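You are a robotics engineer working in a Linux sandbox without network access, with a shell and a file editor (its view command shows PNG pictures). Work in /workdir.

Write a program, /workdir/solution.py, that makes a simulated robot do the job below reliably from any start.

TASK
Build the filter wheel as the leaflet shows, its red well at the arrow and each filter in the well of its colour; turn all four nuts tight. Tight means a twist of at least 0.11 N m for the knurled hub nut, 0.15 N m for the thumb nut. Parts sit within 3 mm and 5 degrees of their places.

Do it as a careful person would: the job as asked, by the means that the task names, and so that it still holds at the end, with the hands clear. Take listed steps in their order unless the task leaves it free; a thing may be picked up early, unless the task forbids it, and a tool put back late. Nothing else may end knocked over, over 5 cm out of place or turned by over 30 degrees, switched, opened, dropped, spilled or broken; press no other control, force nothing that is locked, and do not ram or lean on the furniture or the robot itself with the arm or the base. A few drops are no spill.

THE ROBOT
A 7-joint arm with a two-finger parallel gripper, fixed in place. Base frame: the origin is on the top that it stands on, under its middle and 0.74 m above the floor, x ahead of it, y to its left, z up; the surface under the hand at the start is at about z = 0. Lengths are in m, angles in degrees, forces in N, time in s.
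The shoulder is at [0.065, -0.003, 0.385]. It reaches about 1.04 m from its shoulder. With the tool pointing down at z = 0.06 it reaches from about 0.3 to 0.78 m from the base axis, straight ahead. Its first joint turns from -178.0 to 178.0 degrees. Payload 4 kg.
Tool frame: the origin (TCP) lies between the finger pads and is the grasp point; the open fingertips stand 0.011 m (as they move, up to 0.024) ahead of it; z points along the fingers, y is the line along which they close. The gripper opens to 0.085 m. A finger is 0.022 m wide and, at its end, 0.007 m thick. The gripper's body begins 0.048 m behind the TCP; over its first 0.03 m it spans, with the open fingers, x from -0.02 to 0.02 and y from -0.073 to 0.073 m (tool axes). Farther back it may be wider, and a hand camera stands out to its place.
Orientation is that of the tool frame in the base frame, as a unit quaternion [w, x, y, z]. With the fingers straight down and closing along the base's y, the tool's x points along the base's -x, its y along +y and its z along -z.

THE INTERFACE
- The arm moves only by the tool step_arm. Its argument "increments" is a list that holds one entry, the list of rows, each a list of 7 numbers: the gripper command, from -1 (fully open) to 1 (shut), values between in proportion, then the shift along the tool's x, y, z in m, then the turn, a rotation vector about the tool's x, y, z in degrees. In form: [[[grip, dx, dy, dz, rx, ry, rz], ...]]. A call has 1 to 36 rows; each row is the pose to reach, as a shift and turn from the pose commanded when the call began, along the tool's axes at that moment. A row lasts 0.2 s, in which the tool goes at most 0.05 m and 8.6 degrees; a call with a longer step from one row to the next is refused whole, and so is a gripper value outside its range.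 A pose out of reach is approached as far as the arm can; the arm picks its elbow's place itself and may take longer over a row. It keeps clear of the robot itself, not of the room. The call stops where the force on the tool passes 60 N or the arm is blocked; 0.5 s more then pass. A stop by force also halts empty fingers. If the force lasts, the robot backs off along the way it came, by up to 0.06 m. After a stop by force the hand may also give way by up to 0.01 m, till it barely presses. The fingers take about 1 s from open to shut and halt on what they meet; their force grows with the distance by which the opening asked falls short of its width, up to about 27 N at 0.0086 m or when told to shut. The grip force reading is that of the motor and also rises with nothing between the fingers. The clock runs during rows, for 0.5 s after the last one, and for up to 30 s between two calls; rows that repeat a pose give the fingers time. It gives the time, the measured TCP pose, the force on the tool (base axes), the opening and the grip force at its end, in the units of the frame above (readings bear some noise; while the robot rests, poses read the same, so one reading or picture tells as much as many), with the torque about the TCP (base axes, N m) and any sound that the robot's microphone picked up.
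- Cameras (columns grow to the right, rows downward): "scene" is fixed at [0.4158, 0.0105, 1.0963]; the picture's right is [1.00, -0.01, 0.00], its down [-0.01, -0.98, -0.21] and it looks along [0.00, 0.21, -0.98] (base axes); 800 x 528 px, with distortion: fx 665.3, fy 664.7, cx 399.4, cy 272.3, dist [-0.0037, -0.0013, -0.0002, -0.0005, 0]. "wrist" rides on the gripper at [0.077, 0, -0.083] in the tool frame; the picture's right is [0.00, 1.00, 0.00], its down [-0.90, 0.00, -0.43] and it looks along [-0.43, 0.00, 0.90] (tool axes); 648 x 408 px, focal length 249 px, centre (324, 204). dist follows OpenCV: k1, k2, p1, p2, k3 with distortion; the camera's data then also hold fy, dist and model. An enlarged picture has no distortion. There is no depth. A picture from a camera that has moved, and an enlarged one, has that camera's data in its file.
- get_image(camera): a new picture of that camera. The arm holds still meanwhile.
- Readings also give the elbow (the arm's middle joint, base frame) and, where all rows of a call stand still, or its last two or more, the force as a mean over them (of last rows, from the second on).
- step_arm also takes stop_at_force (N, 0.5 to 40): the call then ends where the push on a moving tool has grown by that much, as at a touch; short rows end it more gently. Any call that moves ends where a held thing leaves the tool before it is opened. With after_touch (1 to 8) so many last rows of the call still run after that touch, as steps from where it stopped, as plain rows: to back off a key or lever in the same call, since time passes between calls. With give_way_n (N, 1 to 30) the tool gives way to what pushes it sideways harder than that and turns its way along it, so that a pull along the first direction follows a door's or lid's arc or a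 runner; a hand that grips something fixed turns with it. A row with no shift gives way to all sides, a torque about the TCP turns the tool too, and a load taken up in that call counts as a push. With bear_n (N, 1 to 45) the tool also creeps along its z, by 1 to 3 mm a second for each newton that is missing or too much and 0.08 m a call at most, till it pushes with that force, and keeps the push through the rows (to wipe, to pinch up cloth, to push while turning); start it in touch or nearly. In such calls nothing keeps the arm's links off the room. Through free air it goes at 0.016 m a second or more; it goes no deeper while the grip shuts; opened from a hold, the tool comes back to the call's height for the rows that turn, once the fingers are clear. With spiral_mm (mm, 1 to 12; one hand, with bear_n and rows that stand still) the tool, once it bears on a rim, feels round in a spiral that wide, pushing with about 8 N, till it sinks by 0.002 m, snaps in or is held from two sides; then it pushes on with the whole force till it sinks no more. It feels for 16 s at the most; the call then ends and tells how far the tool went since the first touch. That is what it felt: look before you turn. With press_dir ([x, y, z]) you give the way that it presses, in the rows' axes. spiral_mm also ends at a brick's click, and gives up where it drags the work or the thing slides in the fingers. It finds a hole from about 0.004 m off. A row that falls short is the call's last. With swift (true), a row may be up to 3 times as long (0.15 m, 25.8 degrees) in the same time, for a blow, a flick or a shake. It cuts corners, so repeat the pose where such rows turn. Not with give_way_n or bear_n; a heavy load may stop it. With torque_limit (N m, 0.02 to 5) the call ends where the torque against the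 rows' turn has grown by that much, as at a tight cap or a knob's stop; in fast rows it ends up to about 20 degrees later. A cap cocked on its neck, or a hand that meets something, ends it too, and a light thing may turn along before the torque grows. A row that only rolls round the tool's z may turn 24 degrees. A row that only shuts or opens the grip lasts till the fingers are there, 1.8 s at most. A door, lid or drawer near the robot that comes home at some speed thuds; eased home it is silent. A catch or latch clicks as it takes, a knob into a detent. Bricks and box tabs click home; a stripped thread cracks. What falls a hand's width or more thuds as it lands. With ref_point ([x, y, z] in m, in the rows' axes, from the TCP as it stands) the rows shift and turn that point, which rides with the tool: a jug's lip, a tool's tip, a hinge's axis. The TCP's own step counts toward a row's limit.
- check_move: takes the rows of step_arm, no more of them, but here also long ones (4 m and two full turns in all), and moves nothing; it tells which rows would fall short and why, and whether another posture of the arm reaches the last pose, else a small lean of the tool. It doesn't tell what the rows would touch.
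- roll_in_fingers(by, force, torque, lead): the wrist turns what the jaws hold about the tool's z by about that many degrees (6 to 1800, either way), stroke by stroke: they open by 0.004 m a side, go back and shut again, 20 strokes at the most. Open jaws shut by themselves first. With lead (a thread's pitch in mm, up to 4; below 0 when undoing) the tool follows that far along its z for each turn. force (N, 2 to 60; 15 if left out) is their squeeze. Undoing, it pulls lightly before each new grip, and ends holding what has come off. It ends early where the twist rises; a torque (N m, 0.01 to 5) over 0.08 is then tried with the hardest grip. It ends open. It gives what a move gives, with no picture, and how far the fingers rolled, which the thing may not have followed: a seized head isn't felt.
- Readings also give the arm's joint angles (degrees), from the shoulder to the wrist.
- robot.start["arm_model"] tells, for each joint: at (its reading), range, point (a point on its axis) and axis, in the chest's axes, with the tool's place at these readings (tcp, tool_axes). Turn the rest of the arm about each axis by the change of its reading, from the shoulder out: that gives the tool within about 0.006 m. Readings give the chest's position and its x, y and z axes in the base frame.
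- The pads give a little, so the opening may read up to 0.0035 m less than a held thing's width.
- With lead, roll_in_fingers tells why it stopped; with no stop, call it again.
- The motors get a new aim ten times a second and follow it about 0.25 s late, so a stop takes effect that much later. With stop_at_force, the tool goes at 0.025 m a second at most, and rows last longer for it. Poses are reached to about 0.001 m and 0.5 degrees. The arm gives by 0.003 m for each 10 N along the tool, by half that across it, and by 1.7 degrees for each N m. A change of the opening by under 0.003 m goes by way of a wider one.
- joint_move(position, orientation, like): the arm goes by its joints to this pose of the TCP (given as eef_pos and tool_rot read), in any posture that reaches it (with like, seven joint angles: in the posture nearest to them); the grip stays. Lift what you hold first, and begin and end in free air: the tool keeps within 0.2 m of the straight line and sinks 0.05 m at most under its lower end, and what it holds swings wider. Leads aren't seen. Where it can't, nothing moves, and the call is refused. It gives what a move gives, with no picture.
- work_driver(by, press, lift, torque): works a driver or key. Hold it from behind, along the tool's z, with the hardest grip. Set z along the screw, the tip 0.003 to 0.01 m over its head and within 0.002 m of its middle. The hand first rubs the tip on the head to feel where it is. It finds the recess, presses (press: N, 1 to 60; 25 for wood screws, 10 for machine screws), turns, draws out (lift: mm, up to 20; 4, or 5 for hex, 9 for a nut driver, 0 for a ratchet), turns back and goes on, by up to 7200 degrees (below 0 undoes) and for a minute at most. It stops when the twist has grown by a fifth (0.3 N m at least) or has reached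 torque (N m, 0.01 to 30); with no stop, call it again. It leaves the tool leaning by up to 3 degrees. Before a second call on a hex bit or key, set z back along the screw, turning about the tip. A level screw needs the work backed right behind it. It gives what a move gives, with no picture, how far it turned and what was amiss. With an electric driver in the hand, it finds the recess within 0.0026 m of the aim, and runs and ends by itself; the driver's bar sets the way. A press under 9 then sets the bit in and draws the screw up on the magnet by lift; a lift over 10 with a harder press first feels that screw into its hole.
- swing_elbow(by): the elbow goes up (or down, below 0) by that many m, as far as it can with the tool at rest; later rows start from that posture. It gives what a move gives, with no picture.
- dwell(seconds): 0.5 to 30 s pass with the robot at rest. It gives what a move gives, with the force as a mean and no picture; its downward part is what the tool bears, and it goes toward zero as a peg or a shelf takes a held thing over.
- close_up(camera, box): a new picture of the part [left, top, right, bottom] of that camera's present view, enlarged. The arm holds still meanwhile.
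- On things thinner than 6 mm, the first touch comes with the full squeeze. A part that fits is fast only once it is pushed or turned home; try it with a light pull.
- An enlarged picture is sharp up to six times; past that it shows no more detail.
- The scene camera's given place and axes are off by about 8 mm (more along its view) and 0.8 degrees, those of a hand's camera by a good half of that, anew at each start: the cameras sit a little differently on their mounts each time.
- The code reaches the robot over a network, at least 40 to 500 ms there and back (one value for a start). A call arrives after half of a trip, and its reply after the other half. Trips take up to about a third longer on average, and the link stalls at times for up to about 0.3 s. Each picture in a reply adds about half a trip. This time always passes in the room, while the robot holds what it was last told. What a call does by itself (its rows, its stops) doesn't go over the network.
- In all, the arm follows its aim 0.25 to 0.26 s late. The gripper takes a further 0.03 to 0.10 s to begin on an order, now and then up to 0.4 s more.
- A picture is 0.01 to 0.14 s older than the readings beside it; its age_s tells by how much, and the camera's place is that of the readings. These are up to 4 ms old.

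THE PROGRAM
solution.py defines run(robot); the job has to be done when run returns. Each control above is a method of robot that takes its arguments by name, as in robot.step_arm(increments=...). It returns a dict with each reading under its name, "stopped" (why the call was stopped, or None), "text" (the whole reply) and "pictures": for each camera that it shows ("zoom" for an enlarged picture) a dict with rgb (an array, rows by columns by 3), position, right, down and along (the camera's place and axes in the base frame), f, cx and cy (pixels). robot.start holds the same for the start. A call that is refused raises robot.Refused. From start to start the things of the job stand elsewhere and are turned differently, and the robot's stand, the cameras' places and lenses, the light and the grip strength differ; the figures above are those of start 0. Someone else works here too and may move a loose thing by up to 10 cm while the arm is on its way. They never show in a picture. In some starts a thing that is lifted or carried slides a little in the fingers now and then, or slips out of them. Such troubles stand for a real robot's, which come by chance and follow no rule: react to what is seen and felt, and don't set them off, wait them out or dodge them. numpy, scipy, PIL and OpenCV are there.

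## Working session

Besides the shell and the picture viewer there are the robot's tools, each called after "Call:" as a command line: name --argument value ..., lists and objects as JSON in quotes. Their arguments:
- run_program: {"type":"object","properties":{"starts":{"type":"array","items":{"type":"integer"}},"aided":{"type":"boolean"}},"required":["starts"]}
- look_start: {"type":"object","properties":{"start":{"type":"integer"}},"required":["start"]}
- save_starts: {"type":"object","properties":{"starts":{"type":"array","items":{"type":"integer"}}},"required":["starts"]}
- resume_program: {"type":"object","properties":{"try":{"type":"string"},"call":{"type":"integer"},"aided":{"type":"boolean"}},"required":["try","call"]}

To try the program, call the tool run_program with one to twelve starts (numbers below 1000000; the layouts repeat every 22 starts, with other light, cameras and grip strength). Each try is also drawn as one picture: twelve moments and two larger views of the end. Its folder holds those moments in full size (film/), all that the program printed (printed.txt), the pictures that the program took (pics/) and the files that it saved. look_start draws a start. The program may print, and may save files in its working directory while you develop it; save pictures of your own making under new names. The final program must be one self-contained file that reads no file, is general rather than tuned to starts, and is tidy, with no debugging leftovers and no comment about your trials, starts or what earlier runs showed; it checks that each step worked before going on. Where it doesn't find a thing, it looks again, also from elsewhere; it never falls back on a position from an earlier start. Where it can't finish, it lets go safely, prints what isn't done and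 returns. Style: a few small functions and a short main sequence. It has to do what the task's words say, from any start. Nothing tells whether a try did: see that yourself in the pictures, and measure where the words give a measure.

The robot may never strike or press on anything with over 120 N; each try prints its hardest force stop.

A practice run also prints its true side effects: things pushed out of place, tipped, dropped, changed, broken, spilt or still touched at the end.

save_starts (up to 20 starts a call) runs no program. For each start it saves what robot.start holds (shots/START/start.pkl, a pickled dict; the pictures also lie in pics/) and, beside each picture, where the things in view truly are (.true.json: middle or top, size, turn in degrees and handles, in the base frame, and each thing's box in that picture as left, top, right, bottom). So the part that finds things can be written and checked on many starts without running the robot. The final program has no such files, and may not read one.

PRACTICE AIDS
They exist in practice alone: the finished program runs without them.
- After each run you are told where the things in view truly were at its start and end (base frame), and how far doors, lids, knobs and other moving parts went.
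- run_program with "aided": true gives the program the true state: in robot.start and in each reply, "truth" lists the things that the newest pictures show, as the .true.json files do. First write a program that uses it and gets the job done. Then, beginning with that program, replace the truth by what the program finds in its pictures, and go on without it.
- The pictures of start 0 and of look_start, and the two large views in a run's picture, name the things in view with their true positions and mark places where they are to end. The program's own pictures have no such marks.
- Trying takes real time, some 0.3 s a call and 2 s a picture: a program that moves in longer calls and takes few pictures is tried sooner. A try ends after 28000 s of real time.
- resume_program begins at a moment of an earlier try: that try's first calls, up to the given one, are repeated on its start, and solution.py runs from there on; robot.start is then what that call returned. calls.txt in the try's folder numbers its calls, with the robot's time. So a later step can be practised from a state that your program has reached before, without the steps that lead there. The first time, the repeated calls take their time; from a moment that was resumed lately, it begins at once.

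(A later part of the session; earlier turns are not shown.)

```bash
cd /workdir && wc -l src/*.py && cat build.sh && cat src/a_model.py
```

```text
  130 src/a_model.py
  540 src/b_vision.py
  239 src/c_arm.py
  211 src/d_table.py
  478 src/e_task.py
   54 src/z_debug.py
 1652 total
cd /workdir; cat src/[a-e]_*.py src/z_debug.py > solution.py; python3 -m py_compile solution.py
"""Builds the filter wheel model: finds the parts, stacks them as the leaflet shows, tightens the nuts.

Lengths are in metres and angles in degrees unless a name says otherwise.
"""
import copy
from dataclasses import dataclass, replace

import cv2
import numpy as np
from scipy import ndimage
from scipy.optimize import least_squares
from scipy.spatial.transform import Rotation

MM = 0.001
UP = np.array([0.0, 0.0, 1.0])


# ------------------------------------------------------------------ the kit

@dataclass(frozen=True)
class Kind:
    """Shape of a kind of part, in mm."""
    radius: float       # of its footprint
    height: float
    rings: tuple        # (radius, height) of the round edges seen from above
    face: tuple         # (radius, height) at which its colour shows
    colours: tuple
    grip: tuple         # width between the pads, and height of the fingertips over its foot
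    body: tuple         # (radius, bottom, top) of its cylinders, the widest first
    leans: tuple = ()   # how far from upright it can come to rest after a fall


CELL_COLOURS = ('green', 'yellow', 'red', 'white', 'purple', 'blue')
KINDS = {
    'bush': Kind(11, 12, ((10.7, 12), (7.0, 12)), (9, 12), ('orange', 'yellow'), (22, 3), ((10.8, 0, 12),), (90,)),
    'wheel': Kind(64, 18, ((64, 9), (12.8, 18)), (24, 9), ('black',), (26, 11), ((64, 0, 18),)),
    'cell': Kind(14, 15, ((13.8, 15), (11.2, 15)), (12.5, 15), CELL_COLOURS, (28, 8), ((13.9, 0, 15),), (90,)),
    'disc': Kind(33, 13, ((33, 3), (12.6, 13), (6.5, 13)), (9.5, 13), ('white',), (25.5, 5), ((33, 0, 13),)),
    'hub nut': Kind(13, 12, ((12.6, 12), (3.7, 12)), (9, 12), ('red',), (26, 3), ((12.7, 0, 12),), (90,)),
    'spacer': Kind(8, 37.4, ((7.7, 37.4), (3.8, 37.4)), (6, 37.4), ('white',), (16, 22), ((7.8, 0, 37.4),), (90,)),
    'cover': Kind(21.4, 18.4, ((21.4, 18.4), (16.4, 18.4)), (19, 18.4), ('black',), (42.5, 8.5), ((21.4, 0, 18.4),)),
    'thumb nut': Kind(11.5, 13, ((11.2, 13), (3.7, 13)), (9, 13), ('yellow', 'orange', 'white'), (23, 4),
                      ((11.3, 5, 13), (7.8, 0, 5)), (55, 90, 180)),
}

KEYED = ('wheel', 'cover')     # the parts whose yaw matters

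# The base's frame has its origin under the spindle, and the arrow on its -y axis.
BASE_TOP = 16 * MM
BASE_HALF = np.array([94.55, 93.1]) * MM
BASE_MIDDLE = np.array([0, 1.6, 0]) * MM
SENSOR = np.array([0, -43.9, 16.9]) * MM
POSTS = np.array([[0, 78, 0], [-75, -55, 0], [75, -55, 0]]) * MM
WELL_ANGLES = {'red': -90, 'yellow': -30, 'green': 30, 'blue': 90, 'purple': 150, 'white': 210}
WELL_CIRCLE = 44 * MM
WHEEL_SEAT = 28 * MM
COVER_PLATE = 6 * MM
COVER_MIDDLE, COVER_HALF = np.array([0, 11, 0]) * MM, np.array([87.9, 79]) * MM
COVER_CORNERS = COVER_MIDDLE + np.array([[-1, -1, 0], [1, -1, 0], [1, 1, 0], [-1, 1, 0]]) * np.r_[COVER_HALF, 0]
BOARD_WIDTH, BOARD_LENGTH, BOARD_LEAN = 0.412, 0.296, 30.7


# ------------------------------------------------------------------ geometry

def wrap(angle):
    return (angle + 180) % 360 - 180


def unit(angle):
    """Level unit vectors at these headings."""
    a = np.radians(angle)
    return np.stack([np.cos(a), np.sin(a), 0 * a], -1)


def bearing(vector):
    return np.degrees(np.arctan2(vector[1], vector[0]))


def apart(a, b):
    """Distance on the table."""
    return np.linalg.norm(np.asarray(a)[..., :2] - np.asarray(b)[..., :2], axis=-1)


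def turned(vectors, yaw):
    yaw = np.asarray(yaw, float)[..., None] if np.ndim(yaw) else yaw
    v = np.asarray(vectors, float)
    return v[..., :1] * unit(yaw) + v[..., 1:2] * unit(yaw + 90) + v[..., 2:] * UP


def placed(points, pose):
    """Points of a thing's own frame at the pose (x, y, yaw), or at each of many poses."""
    pose = np.asarray(pose, float)
    origin = pose * [1, 1, 0]
    return turned(points, pose[..., 2]) + (origin[:, None] if pose.ndim > 1 else origin)


def ring(centre, radius, count=40):
    """A level circle as an edge: its points and its direction at each."""
    angles = np.arange(count) * 360 / count
    return np.stack([np.asarray(centre) + radius * unit(angles), unit(angles + 90)])


def line(a, b, count=24):
    a, b = np.asarray(a, float), np.asarray(b, float)
    return np.stack([np.linspace(a, b, count), np.tile((b - a) / np.linalg.norm(b - a), (count, 1))])


def polygon(corners, count):
    return joined(line(corners[i - 1], corners[i], count) for i in range(len(corners)))


def joined(edges):
    return np.concatenate(list(edges), 1)


def edges_at(edges, pose):
    return placed(edges[0], pose), turned(edges[1], np.asarray(pose)[..., 2])


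def best_of(score, *ranges):
    """Grid search: the best combination of values from the ranges, and its score."""
    grid = np.stack(np.meshgrid(*ranges, indexing='ij'), -1).reshape(-1, len(ranges))
    scores = np.concatenate([score(chunk) for chunk in np.array_split(grid, len(grid) // 2000 + 1)])
    return grid[np.argmax(scores)], scores.max()


def span(middle, half, step):
    count = round(half / step)
    return middle + step * np.arange(-count, count + 1)
```

```bash
cd /workdir && cat src/b_vision.py
```

```text
# ------------------------------------------------------------------ pictures

class Picture:
    """An undistorted picture and the pose of its camera."""

    def __init__(self, raw, position, mount=np.zeros(6)):
        self.rgb = raw['rgb'].astype(np.float32)
        self.focal, self.centre = raw['f'], np.array([raw['cx'], raw['cy']]) - 0.5
        axes = np.stack([raw['right'], raw['down'], raw['along']], 1)
        self.given = np.array(position, float), Rotation.from_matrix(axes).as_matrix()
        self.tensor = None
        self.correct(mount)

    def correct(self, mount):
        """Applies the camera's mounting error: a shift and a turn (radians) in its own axes."""
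        position, axes = self.given
        self.position = position + axes @ mount[:3]
        self.axes = axes @ Rotation.from_rotvec(mount[3:6]).as_matrix()

    def project(self, points):
        local = (points - self.position) @ self.axes
        return local[..., :2] / np.maximum(local[..., 2:], 1e-3) * self.focal + self.centre

    def on_level(self, pixels, z):
        rays = np.insert((np.asarray(pixels) - self.centre) / self.focal, 2, 1, -1) @ self.axes.T
        return self.position + rays * (z - self.position[2]) / np.minimum(rays[..., 2:], -0.1)

    def shows(self, points, border=3):
        pixels = self.project(points)
        return np.all((pixels > border) & (pixels < np.array(self.rgb.shape[1::-1]) - border), -1)

    def sample(self, points, image=None):
        return lookup(self.rgb if image is None else image, self.project(points))

    def pixel_size(self, point):
        return np.linalg.norm(point - self.position) / self.focal

    def normals(self, points, directions):
        step = self.project(points + 0.1 * MM * directions) - self.project(points)
        step /= np.linalg.norm(step, axis=-1, keepdims=True) + 1e-12
        return step[..., ::-1] * [1, -1]

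    def agreement(self, points, directions, shift=0):
        """Up to 1 for each point: how well an edge of the picture, so many pixels away, follows its direction."""
        if self.tensor is None:
            self.tensor = edge_tensor(self.rgb, 1.0)
        n, t = self.normals(points, directions), lookup(self.tensor, self.project(points) + shift)
        return t[..., 0] * (n[..., 0] ** 2 - n[..., 1] ** 2) + t[..., 1] * 2 * n[..., 0] * n[..., 1]

    def edge_score(self, points, directions):
        return self.agreement(points, directions).mean(-1)

    def nearest_edges(self, points, directions, reach):
        """The strongest edge within reach of each point: its pixel, its normal and a weight."""
        pixels, normals = self.project(points), self.normals(points, directions)
        size = self.pixel_size(points.mean(0))
        offsets = span(0, max(2, reach / size) + 1, 0.25)
        across = pixels[:, None] + offsets[:, None] * normals[:, None]
        along = normals[:, None, ::-1] * [1, -1]
        profile = np.mean([lookup(self.rgb, across + k * along) for k in (-1, 0, 1)], 0)
        slope = np.linalg.norm(ndimage.gaussian_filter1d(profile, 3, axis=1, order=1), axis=2) * 4
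        peak = slope[:, 1:-1].argmax(1) + 1
        before, top, after = (slope[np.arange(len(peak)), peak + k] for k in (-1, 0, 1))
        shift = offsets[peak] + np.clip(0.125 * (after - before) / np.maximum(2 * top - before - after, 1e-6), -0.2, 0.2)
        found = (peak > 3) & (peak < len(offsets) - 4) & (top > 2.5) & self.shows(points)
        return pixels + shift[:, None] * normals, normals, found * size / MM

    def patch(self, point, size, count=160):
        """A square of the view round a point, with pixels of this size there."""
        other, scale = copy.copy(self), self.pixel_size(point) / size
        corner = self.project(point) * scale - count / 2
        other.rgb = cv2.warpAffine(cv2.GaussianBlur(self.rgb, (0, 0), 0.4 / scale), np.c_[scale * np.eye(2), -corner],
                                   (count, count), borderMode=cv2.BORDER_REPLICATE)
        other.focal, other.centre, other.tensor = self.focal * scale, self.centre * scale - corner, None
        return other

    def blue_only(self):
        """The same view with nothing but how much bluer than red each pixel is."""
        other = copy.copy(self)
        other.rgb = np.dstack([0.3 * (self.rgb[..., 2] - self.rgb[..., 0])] * 3)
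        return other


def lookup(image, pixels):
    """The image's values at these pixels, 0 outside it."""
    flat = np.clip(pixels.reshape(-1, 2), -9, 9999).astype(np.float32)
    padded = np.resize(flat, (len(flat) // 1024 + 1, 1024, 2))
    values = cv2.remap(image, padded, None, cv2.INTER_LINEAR)
    return values.reshape((-1,) + image.shape[2:])[:len(flat)].reshape(pixels.shape[:-1] + image.shape[2:])


def edge_tensor(rgb, blur):
    """Cosine and sine of twice each pixel's edge normal, faded out where the contrast is faint."""
    image = cv2.GaussianBlur(np.log(rgb + 40), (0, 0), blur)
    gx, gy = cv2.Sobel(image, -1, 1, 0) / 8, cv2.Sobel(image, -1, 0, 1) / 8
    xx, xy, yy = (gx * gx).sum(2), (gx * gy).sum(2), (gy * gy).sum(2)
    return np.dstack([xx - yy, 2 * xy]) / (cv2.dilate(xx + yy, np.ones((3, 3))) * 0.8 + 0.02 ** 2)[..., None]


def fit(pictures, model, guess, scale, reaches):
    """Refines the parameters of model(parameters, picture) -> edges till these lie on the pictures' edges.

    Gives the parameters, and for each edge point whether a picture's edge runs through it.
    """
    values = np.array(guess, float)
    for reach in reaches:
        seen = [picture.nearest_edges(*model(values, picture), reach) for picture in pictures]

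        def misses(trial):
            parts = []
            for picture, (pixels, normals, weights) in zip(pictures, seen):
                points = model(trial, picture)[0]
                parts.append(((picture.project(points) - pixels) * normals).sum(1) * weights)
            return np.concatenate(parts + [0.02 * (trial - guess) / scale])

        result = least_squares(misses, values, loss='cauchy', f_scale=reach / MM / 4, x_scale=scale, max_nfev=15)
        values = result.x
    used = np.concatenate([weights for _, _, weights in seen]) > 0
    return values, used & (np.abs(result.fun[:len(used)]) < 0.5)


# ------------------------------------------------------------------ finding things

@dataclass(eq=False)
class Thing:
    kind: str
    pose: np.ndarray    # x, y, yaw
    colour: str
    score: float
    lean: float = 0.0   # of its axis from upright, toward the yaw
    floor: float = 0.0  # the height of what it rests on

    @property
    def foot(self):
        return np.r_[self.pose[:2], self.floor]

    @property
    def axes(self):
        return Rotation.from_euler('yz', [self.lean, self.pose[2]], degrees=True).as_matrix()

    @property
    def middle(self):
        """Of its widest cylinder."""
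        radius, *ends = body_of(self.kind).T
        lean = np.radians(self.lean)
        return self.foot + UP * np.max(radius * np.sin(lean) - np.array(ends) * np.cos(lean))


@dataclass
class Sighting:
    """How a part differs from where it should be, as a hand with this heading sees it."""
    heading: float
    score: float
    ahead: float        # mm
    aside: float        # mm
    turn: float = 0.0
    pitch: float = 0.0

    @property
    def change(self):
        """Of the pose (x, y, yaw)."""
        return turned([self.ahead, self.aside, 0], self.heading) * MM + UP * self.turn

    def agrees(self, within):
        return self.score > 0.25 and np.hypot(self.ahead, self.aside) < within and abs(self.turn) < 4.5


def colour_names(rgb, table):
    """Names the colour of each pixel, balanced against the table's grey."""
    hue, saturation, value = cv2.split(cv2.cvtColor(np.float32(rgb / np.maximum(table, 1)), cv2.COLOR_RGB2HSV))
    hues = np.array(['red', 'orange', 'yellow', 'green', 'blue', 'purple', 'red'])
    return np.where((saturation < 0.3) | (value < 0.25), np.where(value < 0.5, 'black', 'white'),
                    hues[np.searchsorted([15, 35, 80, 180, 250, 325], hue)])


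def colour_name(samples, table):
    return str(colour_names(np.median(samples, 0)[None, None], table)[0, 0])


def table_colour(picture, point):
    around = joined(ring(point * [1, 1, 0], radius) for radius in (0.025, 0.05, 0.08, 0.11))[0]
    samples = picture.sample(around[picture.shows(around)])
    grey = samples[np.ptp(samples, axis=1) < 0.3 * samples.max(1, initial=1)]
    bright = grey[grey.sum(1) >= np.median(grey.sum(1))] if len(grey) else np.full((1, 3), 170.0)
    return np.median(bright, 0)


def ring_kernels(radius, step):
    """Two kernels that sum an edge tensor round a circle."""
    offsets = span(0, radius + 3 * step, step)
    x, y = np.meshgrid(offsets, offsets)
    weight = np.exp(-0.5 * ((np.hypot(x, y) - radius) / (0.6 * step)) ** 2)
    angle = 2 * np.arctan2(y, x)
    return np.float32([np.cos(angle), np.sin(angle)]) * weight / weight.sum()


def well_place(colour):
    return WELL_CIRCLE * unit(WELL_ANGLES[colour])


def part_edges(kind):
    """The edges that a part shows from any side, in its own frame."""
    edges = [ring(UP * z * MM, radius * MM) for radius, z in KINDS[kind].rings]
    if kind == 'wheel':
        edges += [ring(well_place(colour) + UP * 9.3 * MM, 19.3 * MM, 24) for colour in WELL_ANGLES]
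    if kind == 'cover':
        edges += [ring(SENSOR * [1, 1, 0] + UP * 13.4 * MM, radius * MM) for radius in (16.4, 12.7)]
    return joined(edges)


def silhouette(edge, eye, foot, top, outer=True):
    """The outline of a wall along an anticlockwise edge: its foot (mm) where it faces the eye, else its top."""
    points, directions = edge
    facing = ((np.cross(directions, UP) * (eye - points)).sum(1) > 0) == outer
    return np.stack([points + UP * MM * np.where(facing, foot, top)[:, None], directions])


def close_edges(kind, eye):
    """The edges that a part shows to an eye close by, both in its own frame."""
    if kind == 'spacer':
        return joined(ring(UP * KINDS[kind].height * MM, radius * MM) for radius in (7.5, 4.4))
    if kind == 'cover':
        tubes = ((np.zeros(3), (21.4, 16.4), 18.4), (SENSOR * [1, 1, 0], (16.4, 12.7), 13.4))
        return joined([silhouette(polygon(COVER_CORNERS, 30), eye, 0, 5.8)]
                      + [silhouette(ring(centre, radius * MM), eye, 6.5, top, radius == radii[0])
                         for centre, radii, top in tubes for radius in radii])
    return part_edges(kind)


def flank_edges(picture, point, radius, height):
    """The two sides of an upright cylinder as this picture sees them."""
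    across = radius * unit(bearing(picture.position - point) + 90)
    return joined(line(point + side, point + side + UP * height, 12) for side in (across, -across))


def wheel_yaw(picture, point, z=9.3 * MM):
    """The wheel's yaw, from the colours of the rings round its wells."""
    tints = {'red': (2, -1, -1), 'yellow': (1, 1, -2), 'green': (-1, 2, -1), 'blue': (-1.5, -0.5, 2), 'purple': (1, -2, 1)}
    points = joined(ring(well_place(colour) + UP * z, 17.4 * MM, 16) for colour in tints)[0]
    wanted = np.repeat(list(tints.values()), 16, 0)
    return best_of(lambda poses: (picture.sample(placed(points, poses)) * wanted).sum((1, 2)),
                   [point[0]], [point[1]], np.arange(-180, 180, 1.5))[0][2]


def examine(picture, name, point, score):
    """Checks a ring pattern against the rest of that kind's looks. Gives the Thing, or None."""
    kind, pose = KINDS[name], point.copy()
    face = ring(point + UP * kind.face[1] * MM, kind.face[0] * MM)[0]
    if not picture.shows(face).all():
        return None
    table = table_colour(picture, point)
    colour = colour_name(picture.sample(face), table)
    if colour not in kind.colours:
        return None
    if name == 'wheel':
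        pose[2] = wheel_yaw(picture, point)
    if name in KEYED:
        yaws = span(pose[2], 3 if name == 'wheel' else 180, 1)
        pose, score = best_of(lambda poses: picture.edge_score(*edges_at(part_edges(name), poses)),
                              [point[0]], [point[1]], yaws)
    if name == 'cell':
        score -= 0.4 * max(0, *(picture.edge_score(*ring(point + UP * 12 * MM, bore * MM)) for bore in (3.7, 7)))
    if name == 'spacer':
        score = 0.7 * score + 0.3 * picture.edge_score(*flank_edges(picture, point, 8 * MM, 30 * MM))
    if name == 'thumb nut' and colour == 'white':
        rim = ring(point + UP * 9 * MM, 11.5 * MM)[0]
        rim = rim[np.argsort(apart(rim, picture.position))[:10]]
        if colour_name(picture.sample(rim), table) not in ('yellow', 'orange'):
            return None
    return Thing(name, pose, colour, float(score))


def ground_grid(picture, middle, half):
    """Points 1 mm apart on what the picture shows of a square of the table."""
    corners = picture.on_level(np.array([[0, 0], [0, 1], [1, 0], [1, 1]]) * picture.rgb.shape[1::-1], 0.01)
    low = np.maximum(corners.min(0)[:2], middle[:2] - half)
    high = np.maximum(np.minimum(corners.max(0)[:2], middle[:2] + half), low + 0.03)
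    x, y = np.meshgrid(np.arange(low[0], high[0], MM), np.arange(low[1], high[1], MM))
    return np.dstack([x, y, 0 * x])


def edges_from_above(picture, grid):
    """The edge tensor of the picture as laid on a level grid."""
    smooth = cv2.GaussianBlur(picture.rgb, (0, 0), 0.4 * MM / picture.pixel_size(grid.mean((0, 1))))
    return edge_tensor(picture.sample(grid, smooth), 0.6)


def find_parts(picture, middle, half):
    """All that looks like an upright part within a square of the table."""
    ground, tensors, things = ground_grid(picture, middle, half), {}, []
    for name, kind in KINDS.items():
        rings, score = kind.rings, 0
        for radius, z in rings:
            if z not in tensors:
                tensors[z] = edges_from_above(picture, ground + UP * z * MM)
            for plane, kernel in zip(cv2.split(tensors[z]), ring_kernels(radius * MM, MM)):
                score = score + cv2.filter2D(plane, -1, kernel, borderType=cv2.BORDER_CONSTANT) / len(rings)
        peaks = (score > 0.3) & (score == cv2.dilate(score, np.ones((15, 15))))
        things += [examine(picture, name, point, value) for point, value in zip(ground[peaks], score[peaks])]
    return [thing for thing in things if thing and thing.score > 0.33]


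def body_of(kind):
    """The part's cylinders, with their ends counted from the middle of the widest."""
    body = np.array(KINDS[kind].body) * MM
    return body - body[0, 1:].mean() * np.array([0, 1, 1])


def footprint(thing):
    """Radius and height of an upright cylinder round the part."""
    radius, height = KINDS[thing.kind].radius * MM, KINDS[thing.kind].height * MM
    return (np.hypot(radius, height / 2), 2 * radius) if thing.lean % 180 else (radius, height)


def body_edges(thing, eye, gap=1.2 * MM):
    """The edges that a round part shows to an eye, however it lies."""
    body, bore = body_of(thing.kind), KINDS[thing.kind].rings[-1][0] * MM
    view = (eye - thing.middle) @ thing.axes / np.linalg.norm(eye - thing.middle)
    rims = [(radius, z) for radius, *ends in [*body, (bore, body[:, 1].min(), body[:, 2].max())] for z in ends]
    flanks = [(radius * unit(bearing(view) + side), low, high) for radius, low, high in body for side in (-90, 90)]
    edges = joined([ring(UP * z, radius, round(2 * np.pi * radius / gap)) for radius, z in rims]
                   + [line(at + UP * low, at + UP * high, round((high - low) / gap)) for at, low, high in flanks])
    rays = edges[0, :, None, None] + np.array([0.7, 1.5, 3, 6, 10, 15])[:, None, None] * MM * view
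    hidden = np.any((apart(rays, UP) < body[:, 0] - 1e-5) & (rays[..., 2] > body[:, 1]) & (rays[..., 2] < body[:, 2]), (1, 2))
    points, directions = edges[:, ~hidden & (np.abs(edges[1] @ view) < 0.87)] @ thing.axes.T
    return points + thing.middle, directions


def body_pixels(picture, thing):
    """Every ninth of the pixels that a round part covers."""
    mask = np.zeros(picture.rgb.shape[:2], np.uint8)
    for radius, *ends in body_of(thing.kind):
        rims = joined(ring(UP * z, radius, 24) for z in ends)[0] @ thing.axes.T + thing.middle
        cv2.fillConvexPoly(mask, cv2.convexHull(np.int32(picture.project(rims) * 16)), 1, shift=4)
    return np.argwhere(mask[::3, ::3].T) * 3.0


def tint(rgb, table, colours):
    """For each pixel: 1 where it has one of these colours, -1 where not, 0 where that can't be told from the table."""
    names = colour_names(rgb, table)
    if colours == ('white',):
        return np.float32(np.isin(names, ('white', 'black'))) - 1
    return np.float32(np.where(names == 'white', -1.0 * (rgb.max(2) < 250), 2.0 * np.isin(names, colours) - 1))


def match_body(picture, colouring, guess, yaws, reach, step):
    """The best pose near a guess for a round part with its lean, and how much speaks for it in edges and colour."""
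    shifts = np.stack(np.meshgrid(span(0, reach, step), span(0, reach, step), 0), -1).reshape(-1, 3)
    moves = (picture.project(guess.middle + shifts) - picture.project(guess.middle))[:, None]
    area, matches = (3 * picture.pixel_size(guess.middle) / MM) ** 2, []
    for yaw in yaws:
        thing = replace(guess, pose=np.r_[guess.pose[:2], yaw])
        agreement = picture.agreement(*body_edges(thing, picture.position), moves)
        colour = lookup(colouring, body_pixels(picture, thing) + moves)
        evidence = (agreement - 0.3).sum(1) + 0.2 * area * colour.sum(1)
        best = evidence.argmax()
        score = agreement[best].mean() + 0.2 * colour[best].mean()
        matches.append((evidence[best], replace(thing, pose=thing.pose + shifts[best], score=score)))
    return max(matches, key=lambda match: match[0])


def colours_of(part):
    return (part.colour,) if part.kind == 'cell' else KINDS[part.kind].colours


def is_like(part, other):
    return part.kind == other.kind and colours_of(part) == colours_of(other)


def resting_pose(picture, guess, reach):
    """The small part that is about at the guess, the way it lies: upright, on its side or upside down."""
    table = table_colour(picture, guess.foot)
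    coarse, fine = [(view, cv2.GaussianBlur(tint(view.rgb, table, colours_of(guess)), (0, 0), 1))
                    for view in (picture.patch(guess.middle, size * MM) for size in (0.7, 0.45))]
    matches = []
    for lean in (0, *KINDS[guess.kind].leans):
        half = 180 * (lean % 180 > 0)
        _, thing = match_body(*coarse, replace(guess, lean=lean), span(0, half, 10), reach, MM)
        matches.append(match_body(*fine, thing, span(thing.pose[2], half / 20, 1.5), 1.2 * MM, 0.3 * MM))
    log('  rest', guess.kind, guess.foot, [(m[1].lean, round(float(m[0])), round(float(m[1].score), 2)) for m in matches])
    return max(matches, key=lambda match: match[0])[1]


def likely_spots(picture, middle, half, colours, known):
    """Small patches of these colours, or for white of any contrast, beside the known things; the clearest first."""
    grid = ground_grid(picture, middle, half) + UP * 10 * MM
    rgb, shown = picture.sample(grid), picture.shows(grid)
    table = table_colour(picture, grid.mean((0, 1)))
    marks = tint(rgb, table, colours)
    if colours == ('white',):
        grey = np.uint8(np.where(shown, rgb.mean(2), table.mean()))
        marks = marks + np.minimum(np.abs(np.log((grey + 20.0) / (cv2.medianBlur(grey, 41) + 20.0))) / 0.2, 1)
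    for thing in known:
        shown &= apart(grid, thing.pose) > footprint(thing)[0] + 3 * MM
    smooth = cv2.GaussianBlur(np.float32(np.maximum(marks, 0) * shown), (0, 0), 12)
    xx, xy, yy = (cv2.Sobel(smooth, -1, 2 - k, k) * 36 for k in range(3))
    compact = -(xx + yy) / 2 - np.hypot((xx - yy) / 2, xy)    # the weaker curvature, which a long edge lacks
    peaks = (compact > 0.035) & (compact == cv2.dilate(compact, np.ones((21, 21))))
    return grid[peaks][np.argsort(-compact[peaks])] * [1, 1, 0]


def rank(thing):
    """A large part wins over the rings that it bears."""
    return thing.score + 0.3 * (thing.kind in KEYED and thing.score > 0.45)


def covers(thing, other):
    return apart(thing.pose, other.pose) < 0.85 * (KINDS[thing.kind].radius + 8) * MM


def distinct(things):
    """Keeps the best reading of each spot."""
    kept = []
    for thing in sorted(things, key=rank, reverse=True):
        if not any(covers(other, thing) for other in kept):
            kept.append(thing)
    return kept


def sight(picture, kind, foot, yaw, sideways=3.2):
    """Compares a part that the hand camera sees from close by with the place where its foot should be."""
    heading, top = bearing(picture.given[1][:, 0]) + 90, UP * KINDS[kind].height * MM
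    points, directions = (turned(part, yaw) for part in close_edges(kind, turned(picture.position - foot, -yaw)))
    shown = picture.shows(points + foot)

    def edges(ahead, aside, turn=0, pitch=0):
        spin = Rotation.from_rotvec(UP * turn + unit(heading + 90) * pitch, degrees=True).as_matrix()
        return (points[shown] - top) @ spin.T + top + foot + turned([ahead, aside, 0], heading) * MM, directions[shown] @ spin.T

    def score(grid):
        return np.array([picture.edge_score(*edges(*row)) for row in grid])

    if shown.mean() < 0.3:
        return Sighting(heading, 0, 0, 0)
    rough, _ = best_of(score, span(0, 8, 0.4), span(0, sideways, 0.4))
    if kind in KEYED:
        rough, _ = best_of(score, [rough[0]], [rough[1]], span(0, 8, 0.25))
        rough, _ = best_of(score, span(rough[0], 2, 0.4), [rough[1]], span(rough[2], 0.5, 0.5), span(0, 10, 2))
    values, _ = fit([picture], lambda values, _: edges(*values), rough, np.ones(len(rough)), [0.9 * MM, 0.5 * MM])
    return Sighting(heading, score([values])[0], *values)


def base_edges(picture, pose):
    """The sensor's rim and the top edges of the plate, but for those whose side faces the camera."""
    eye = turned(picture.position - pose * [1, 1, 0], -pose[2]) - BASE_MIDDLE
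    edges = [ring(SENSOR, 11.8 * MM)]
    for axis in (0, 1):
        for sign in (-1, 1):
            if sign * eye[axis] < BASE_HALF[axis]:
                middle = BASE_MIDDLE + UP * BASE_TOP + sign * BASE_HALF[axis] * np.eye(3)[axis]
                edges.append(line(middle - 0.08 * np.eye(3)[1 - axis], middle + 0.08 * np.eye(3)[1 - axis], 30))
    return joined(edges)


def blueness(picture):
    red, green, blue = cv2.split(picture.rgb)
    return (blue - red) / (blue + red + 30)


def find_base(picture, middle, half, yaw=None, step=2 * MM):
    """The base's pose from its blue plate, or None. The dark sensor tells which way it faces, unless a yaw is known."""
    x, y = np.meshgrid(span(middle[0], half, step), span(middle[1], half, step))
    blue = blueness(picture)
    mask = np.uint8(picture.sample(np.dstack([x, y, 0 * x + BASE_TOP]), blue) > 0.38)
    for outline in cv2.findContours(mask, cv2.RETR_EXTERNAL, cv2.CHAIN_APPROX_NONE)[0]:
        (column, row), sides, angle = cv2.minAreaRect(outline)
        if all(abs(side * step - 0.192) < 0.016 for side in sides):
            centre = np.array([x[0, 0] + column * step, y[0, 0] + row * step, 0])
            poses = np.array([centre - turned(BASE_MIDDLE, turn) + UP * turn for turn in wrap(angle + np.arange(4) * 90)])
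            if yaw is not None:
                return poses[np.argmin(np.abs(wrap(poses[:, 2] - yaw)))]
            sensor = picture.sample(placed(ring(SENSOR, 7 * MM)[0], poses), blue).mean(1)
            if np.sort(sensor)[0] < 0.7 * np.sort(sensor)[2]:
                return poses[np.argmin(sensor)]
    return None


def on_board(across, up):
    """Points of the leaflet's board, in a frame at the middle of its foot with y to the back."""
    across, up = np.broadcast_arrays(across, up)
    lean = np.radians(BOARD_LEAN)
    return np.stack([across, up * np.sin(lean), up * np.cos(lean) + 4 * MM], -1).reshape(-1, 3)


def find_leaflet(picture, base):
    """The pose of the leaflet's board: a printed rectangle with plain surroundings, facing the base."""
    grey = np.log(picture.rgb.min(2) + 40)
    busy = cv2.GaussianBlur(np.float32(cv2.morphologyEx(grey, cv2.MORPH_GRADIENT, np.ones((3, 3))) > 0.2), (0, 0), 2)
    half = BOARD_WIDTH / 2
    inside = on_board(*np.meshgrid(np.linspace(0.02 - half, half - 0.02, 13), np.linspace(0.02, 0.26, 9)))
    around = np.concatenate([on_board(np.linspace(-half, half, 20), -0.02)]
                            + [on_board(side * (half + 0.02), np.linspace(0, 0.28, 10)) for side in (-1, 1)])

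    def poses_of(grid):
        return base * [1, 1, 0] + grid[:, :1] * unit(grid[:, 2]) + grid[:, 1:2] * unit(grid[:, 2] + 90) + grid[:, 2:] * UP

    def printed(grid):
        poses = poses_of(grid)
        return picture.sample(placed(inside, poses), busy).mean(1) - picture.sample(placed(around, poses), busy).mean(1)

    rough = poses_of(best_of(printed, span(0, 0.24, 0.02), span(0.3, 0.18, 0.015), np.arange(-180, 180, 5))[0][None])[0]
    outline = joined([line(*on_board([-half, half], 0), 40)]
                     + [line(*on_board(across, [0, 0.27]), 16) for across in (-half, half)])
    return best_of(lambda poses: picture.edge_score(*edges_at(outline, poses)),
                   span(rough[0], 0.05, 3 * MM), span(rough[1], 0.05, 3 * MM), span(rough[2], 15, 0.8))


def behind_board(picture, leaflet, point):
    """Whether the line of sight to a point of the table passes through the leaflet."""
    half = BOARD_WIDTH / 2 + 0.005
    corners = placed(on_board([-half, half, half, -half], [0, 0, BOARD_LENGTH, BOARD_LENGTH]), leaflet)
    shadow = picture.position + (corners - picture.position) * picture.position[2] / np.maximum(
        picture.position[2] - corners[:, 2:], 0.01)
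    return cv2.pointPolygonTest(np.float32(shadow[:, :2]), tuple(point[:2].tolist()), False) > 0


def calibrate(pictures, base):
    """From several views of the base: the hand camera's mounting error, the base's pose and the table's level."""
    edges = {picture.blue_only(): base_edges(picture, base) for picture in pictures}

    def model(values, picture):
        picture.correct(values[:6])
        points, directions = edges_at(edges[picture], values[6:9])
        return points + UP * values[9], directions

    values, matched = fit(list(edges), model, np.r_[np.zeros(6), base, 0], np.r_[[MM] * 8, 0.3, 0.2 * MM],
                          np.array([14, 10, 6, 3, 1.5, 0.8, 0.5]) * MM)
    return values[:6], values[6:9], values[9], matched.mean()


def refine_base(picture, guess):
    """The base's exact pose, or None where too little of its outline matches, lengthwise or crosswise."""
    edges = base_edges(picture, guess)
    pose, matched = fit([picture.blue_only()], lambda values, _: edges_at(edges, values), guess,
                        np.array([MM, MM, 1]), np.array([6, 3, 1.5, 0.7]) * MM)
    support = (edges[1][matched, :2] ** 2).sum(0)
    log('  base', (pose - guess) * [1e3, 1e3, 1], support)
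    return pose if support.min() > 14 else None
```

```bash
cd /workdir && cat src/c_arm.py
```

```text
# ------------------------------------------------------------------ the arm

SHOULDER = np.array([0.06, 0, 0.385])
WRIST_BACK = 0.3095
CAMERA = np.array([0.0769, 0, -0.083])
CAMERA_PITCH = 25.5
FULL_OPENING = 0.0853
WIDE_VIEW = (133, 0, 515, 240)
BASE_VIEW = (70, 0, 578, 320)


class Setback(Exception):
    """A step that didn't work this time."""


class Unfinished(Exception):
    """A step that can't be done."""


@dataclass(frozen=True, eq=False)
class Pose:
    """A tool pose: the camera's side faces the heading, and a tilt leans the fingers that way."""
    point: np.ndarray
    heading: float
    tilt: float = 0.0

    @property
    def axes(self):
        c, s = np.cos(np.radians(self.tilt)), np.sin(np.radians(self.tilt))
        return turned([[c, 0, s], [0, -1, 0], [s, 0, -c]], self.heading).T

    @property
    def polar(self):
        """Radius and azimuth about the first joint, height, the wrist's turn from straight out, tilt."""
        azimuth = bearing(self.point - SHOULDER)
        return np.array([apart(self.point, SHOULDER), azimuth, self.point[2], wrap(self.heading - azimuth), self.tilt])

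    @staticmethod
    def from_polar(radius, azimuth, height, turn, tilt):
        return Pose(SHOULDER * [1, 1, 0] + radius * unit(azimuth) + UP * height, azimuth + turn, tilt)

    @staticmethod
    def from_axes(point, axes):
        return Pose(point, bearing(axes[:, 0]), np.degrees(np.arcsin(axes[2, 0])))

    def shifted(self, by):
        return Pose(self.point + by, self.heading, self.tilt)

    def at_height(self, z):
        return self.shifted(UP * (z - self.point[2]))

    def in_reach(self):
        stretch = np.linalg.norm(self.point - WRIST_BACK * self.axes[:, 2] - SHOULDER)
        return 0.25 < stretch < 0.728 and abs(self.polar[3]) < 160


def path(polars, step):
    """Poses from the first polar pose through the others, at most one step apart."""
    poses = []
    for a, b in zip(polars, polars[1:]):
        d = b - a
        length = np.linalg.norm([d[0], np.radians(d[1]) * max(a[0], b[0]), d[2]])
        count = int(np.ceil(max(length / step, np.hypot(d[1] + d[3], d[4]) / 7.5, 0.1)))
        poses += [Pose.from_polar(*(a + d * k / count)) for k in range(1, count + 1)]
    return poses


def above(pose, height):
    """Where the tool comes from and goes to: straight up, or back along the fingers where they lean inward."""
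    return pose.shifted(height * (UP if pose.tilt > -2 else -pose.axes[:, 2]))


def tip_ahead(opening):
    """How far the fingertips stand ahead of the TCP at this opening."""
    return np.sqrt(0.0575 ** 2 - (0.037 - (FULL_OPENING - opening) / 2) ** 2) - 0.033


def hand_points(opening):
    """Points on the outside of the fingers, the gripper, its camera and the wrist, in the tool frame."""
    half, tip = opening / 2 / MM, tip_ahead(opening) / MM
    sections = [(11, half, tip), (11, half + 7, tip), (11, half + 9, tip - 15), (12, half + 13, tip - 30),
                (16, half + 22, tip - 40), (20, half + 30, tip - 50), (20, 68, -60), (20, 68, -90)]
    fingers = [(k * x, side * y, z) for x, y, z in sections for k in (-1, -0.5, 0, 0.5, 1) for side in (-1, 1)]
    boxes = [(x, side * y, z) for x, y, z in [(-57, 17, -80), (-57, 17, -118), (65, 15, -76), (92, 15, -76),
                                              (99, 15, -105), (78, 48, -128), (78, 48, -168)] for side in (-1, 0, 1)]
    body = [ring(UP * z, radius, 12)[0] for z, radius in [(-80, 40), (-130, 40), (-200, 45), (-260, 55), (-320, 60)]]
    return np.concatenate([fingers, boxes, *body]) * MM


@dataclass(eq=False)
class Held:
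    """A part in the fingers, described as it will stand when it is put down."""
    thing: Thing
    offset: np.ndarray      # of its foot, in the tool frame
    yaw: float              # from the tool's heading
    tilt: float             # of the tool
    width: float
    mark: Sighting = None   # how the hand camera saw it, if the grip is upright and centred

    def pose_for(self, foot, heading):
        """The tool pose that has the part's foot at this point."""
        pose = Pose(foot, heading, self.tilt)
        return pose.shifted(-pose.axes @ self.offset)

    def outline(self):
        if self.thing.kind == 'cover':
            rim = polygon(COVER_CORNERS, 12)[0]
        else:
            rim = ring(np.zeros(3), footprint(self.thing)[0], 16)[0]
        points = np.concatenate([rim, rim / 2, rim + UP * 4 * MM])
        return self.offset + turned(points, self.yaw) @ Pose(UP, 0, self.tilt).axes


class Arm:
    """The robot's controls, in a frame whose z is zero on the table."""

    def __init__(self, robot):
        self.robot = robot
        self.opening, self.held = FULL_OPENING, None
        self.level, self.mount, self.scene_shift = 0.0, np.zeros(6), np.zeros(3)
        self.note(robot.start)

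    def note(self, reply, aim=None):
        """Takes in a reply. Each move misses its aim by a little and the next counts from the aim, so that is kept too."""
        self.reply, self.width = reply, reply['width']
        self.axes = Rotation.from_quat(np.roll(reply['tool_rot'], -1)).as_matrix()
        self.pose = Pose.from_axes(np.array(reply['eef_pos']) - UP * self.level, self.axes)
        if aim is None or reply['stopped'] or np.linalg.norm(aim.point - self.pose.point) > 4 * MM:
            self.aim, self.aim_axes = self.pose, self.axes
        else:
            miss = Rotation.from_matrix(aim.axes.T @ self.axes).as_rotvec()
            self.aim_axes = aim.axes @ Rotation.from_rotvec(miss / 4).as_matrix()
            self.aim = Pose.from_axes(aim.point + (self.pose.point - aim.point) / 4, self.aim_axes)
        self.polar = self.aim.polar
        roll = reply['joint angles'][4] + reply['joint angles'][6]
        self.polar[3] = roll + wrap(self.polar[3] - roll)
        return reply

    def order(self, control, **arguments):
        try:
            return getattr(self.robot, control)(**arguments)
        except self.robot.Refused as refusal:
            raise Setback(f'the robot refused: {refusal}') from None

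    def shape(self):
        """Points on the hand and on what it holds, in the tool frame."""
        hand = hand_points(max(self.width, self.opening))
        return np.concatenate([hand, self.held.outline()]) if self.held else hand

    def foot(self):
        """Where the middle of the held part's underside is."""
        return self.pose.point + self.axes @ self.held.offset

    def rows(self, poses):
        grip = float(np.clip(1 - 2 * self.opening / FULL_OPENING, -1, 1))
        return [[[grip, *map(float, (pose.point - self.aim.point) @ self.aim_axes),
                  *map(float, Rotation.from_matrix(self.aim_axes.T @ pose.axes).as_rotvec(degrees=True))] for pose in poses]]

    def steps(self, waypoints, step=0.04):
        return path([self.polar] + [pose.polar for pose in waypoints], step)

    def play(self, poses, **options):
        """Runs through the poses, less than half a turn to a call. Gives the reason for a stop, or None."""
        while poses:
            count = next((i for i, pose in enumerate(poses[:36]) if np.trace(self.aim_axes.T @ pose.axes) < -0.85), 36)
            part, poses = poses[:max(count, 1)], poses[max(count, 1):]
            if self.note(self.order('step_arm', increments=self.rows(part), **options), part[-1])['stopped']:
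                return self.reply['stopped']
        return None

    def follow(self, poses):
        stopped = self.play(poses + poses[-1:])
        if stopped or np.linalg.norm(self.pose.point - poses[-1].point) > 6 * MM:
            raise Setback(f'a move ended short ({stopped})')

    def move(self, *waypoints, step=0.04):
        """A move through free air."""
        self.follow(self.steps(waypoints, step))

    def go_toward(self, polars, step):
        """A move through free air that need only go as far as the arm can."""
        poses = path([self.polar, *np.array(polars)], step)
        if self.play(poses + poses[-1:]):
            raise Setback(f'a move ended short ({self.reply["stopped"]})')

    def withdraw(self, height):
        """Backs off to this height, then unwinds the wrist if it is near the end of its range."""
        top = above(self.aim, max(height - self.aim.point[2], 0)).polar
        top[3] = self.polar[3] + wrap(top[3] - self.polar[3])
        self.go_toward([top, np.r_[top[:3], np.clip(top[3], -150, 150), top[4]]], 0.02)

    def raise_elbow(self):
        """Brings the elbow back up if steep poses have made it drift to one side."""
        wrist = self.pose.point - WRIST_BACK * self.axes[:, 2]
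        aside = (self.reply['elbow'] - SHOULDER) @ unit(bearing(wrist - SHOULDER) + 90)
        if abs(aside) > 0.1:
            self.note(self.order('swing_elbow', by=0.3))
            log('  ELBOW', aside, (self.reply['elbow'] - SHOULDER) @ unit(bearing(wrist - SHOULDER) + 90), self.reply['stopped'], self.reply['joint angles'])

    def feel(self, pose, force, step=2 * MM):
        """Moves slowly toward a pose and stops at a touch. Tells whether it touched."""
        stopped = self.play(self.steps([pose], step), stop_at_force=force)
        if stopped and 'force' not in stopped:
            raise Setback(stopped)
        return stopped is not None

    def work_in(self):
        """Bears down on a rim and feels round for the hole."""
        self.note(self.order('step_arm', increments=self.rows([self.aim] * 3), bear_n=10, spiral_mm=4))
        log('  spiral', self.reply['stopped'])

    def set_fingers(self, opening):
        self.opening = opening
        grip = self.rows([self.aim])[0][0][0]
        self.note(self.order('step_arm', increments=[[[grip, 0, 0, 0, 0, 0, 0]] * 2]), self.aim)

    def can_follow(self, waypoints):
        poses = self.steps(waypoints)
        picks = np.unique(np.linspace(0, len(poses) - 1, 30).round().astype(int))
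        return 'every row is in reach' in self.order('check_move', increments=self.rows([poses[i] for i in picks]))['text']

    def wrist_picture(self, box=WIDE_VIEW):
        raw = self.order('close_up', camera='wrist', box=[int(round(edge)) for edge in box])['pictures']['zoom']
        return Picture(raw, self.pose.point + self.axes @ CAMERA, self.mount)

    def wrist_zoom(self, point, half):
        """An enlarged picture of what lies within half of a point."""
        c, s = np.cos(np.radians(CAMERA_PITCH)), np.sin(np.radians(CAMERA_PITCH))
        axes = np.array([[0, -c, -s], [1, 0, 0], [0, -s, c]])
        local = ((point - self.pose.point) @ self.axes - CAMERA) @ axes - self.mount[:3]
        size = np.clip(249 * half / local[2], 34, 204) * np.array([324 / 204, 1])
        middle = np.clip(249 * local[:2] / local[2] + [324, 204], size, [648, 408] - size)
        return self.wrist_picture([*(middle - size), *(middle + size)])

    def scene_picture(self, box=(0, 0, 800, 528)):
        raw = self.order('close_up', camera='scene', box=list(box))['pictures']['zoom']
        return Picture(raw, raw['position'] + self.scene_shift)
```

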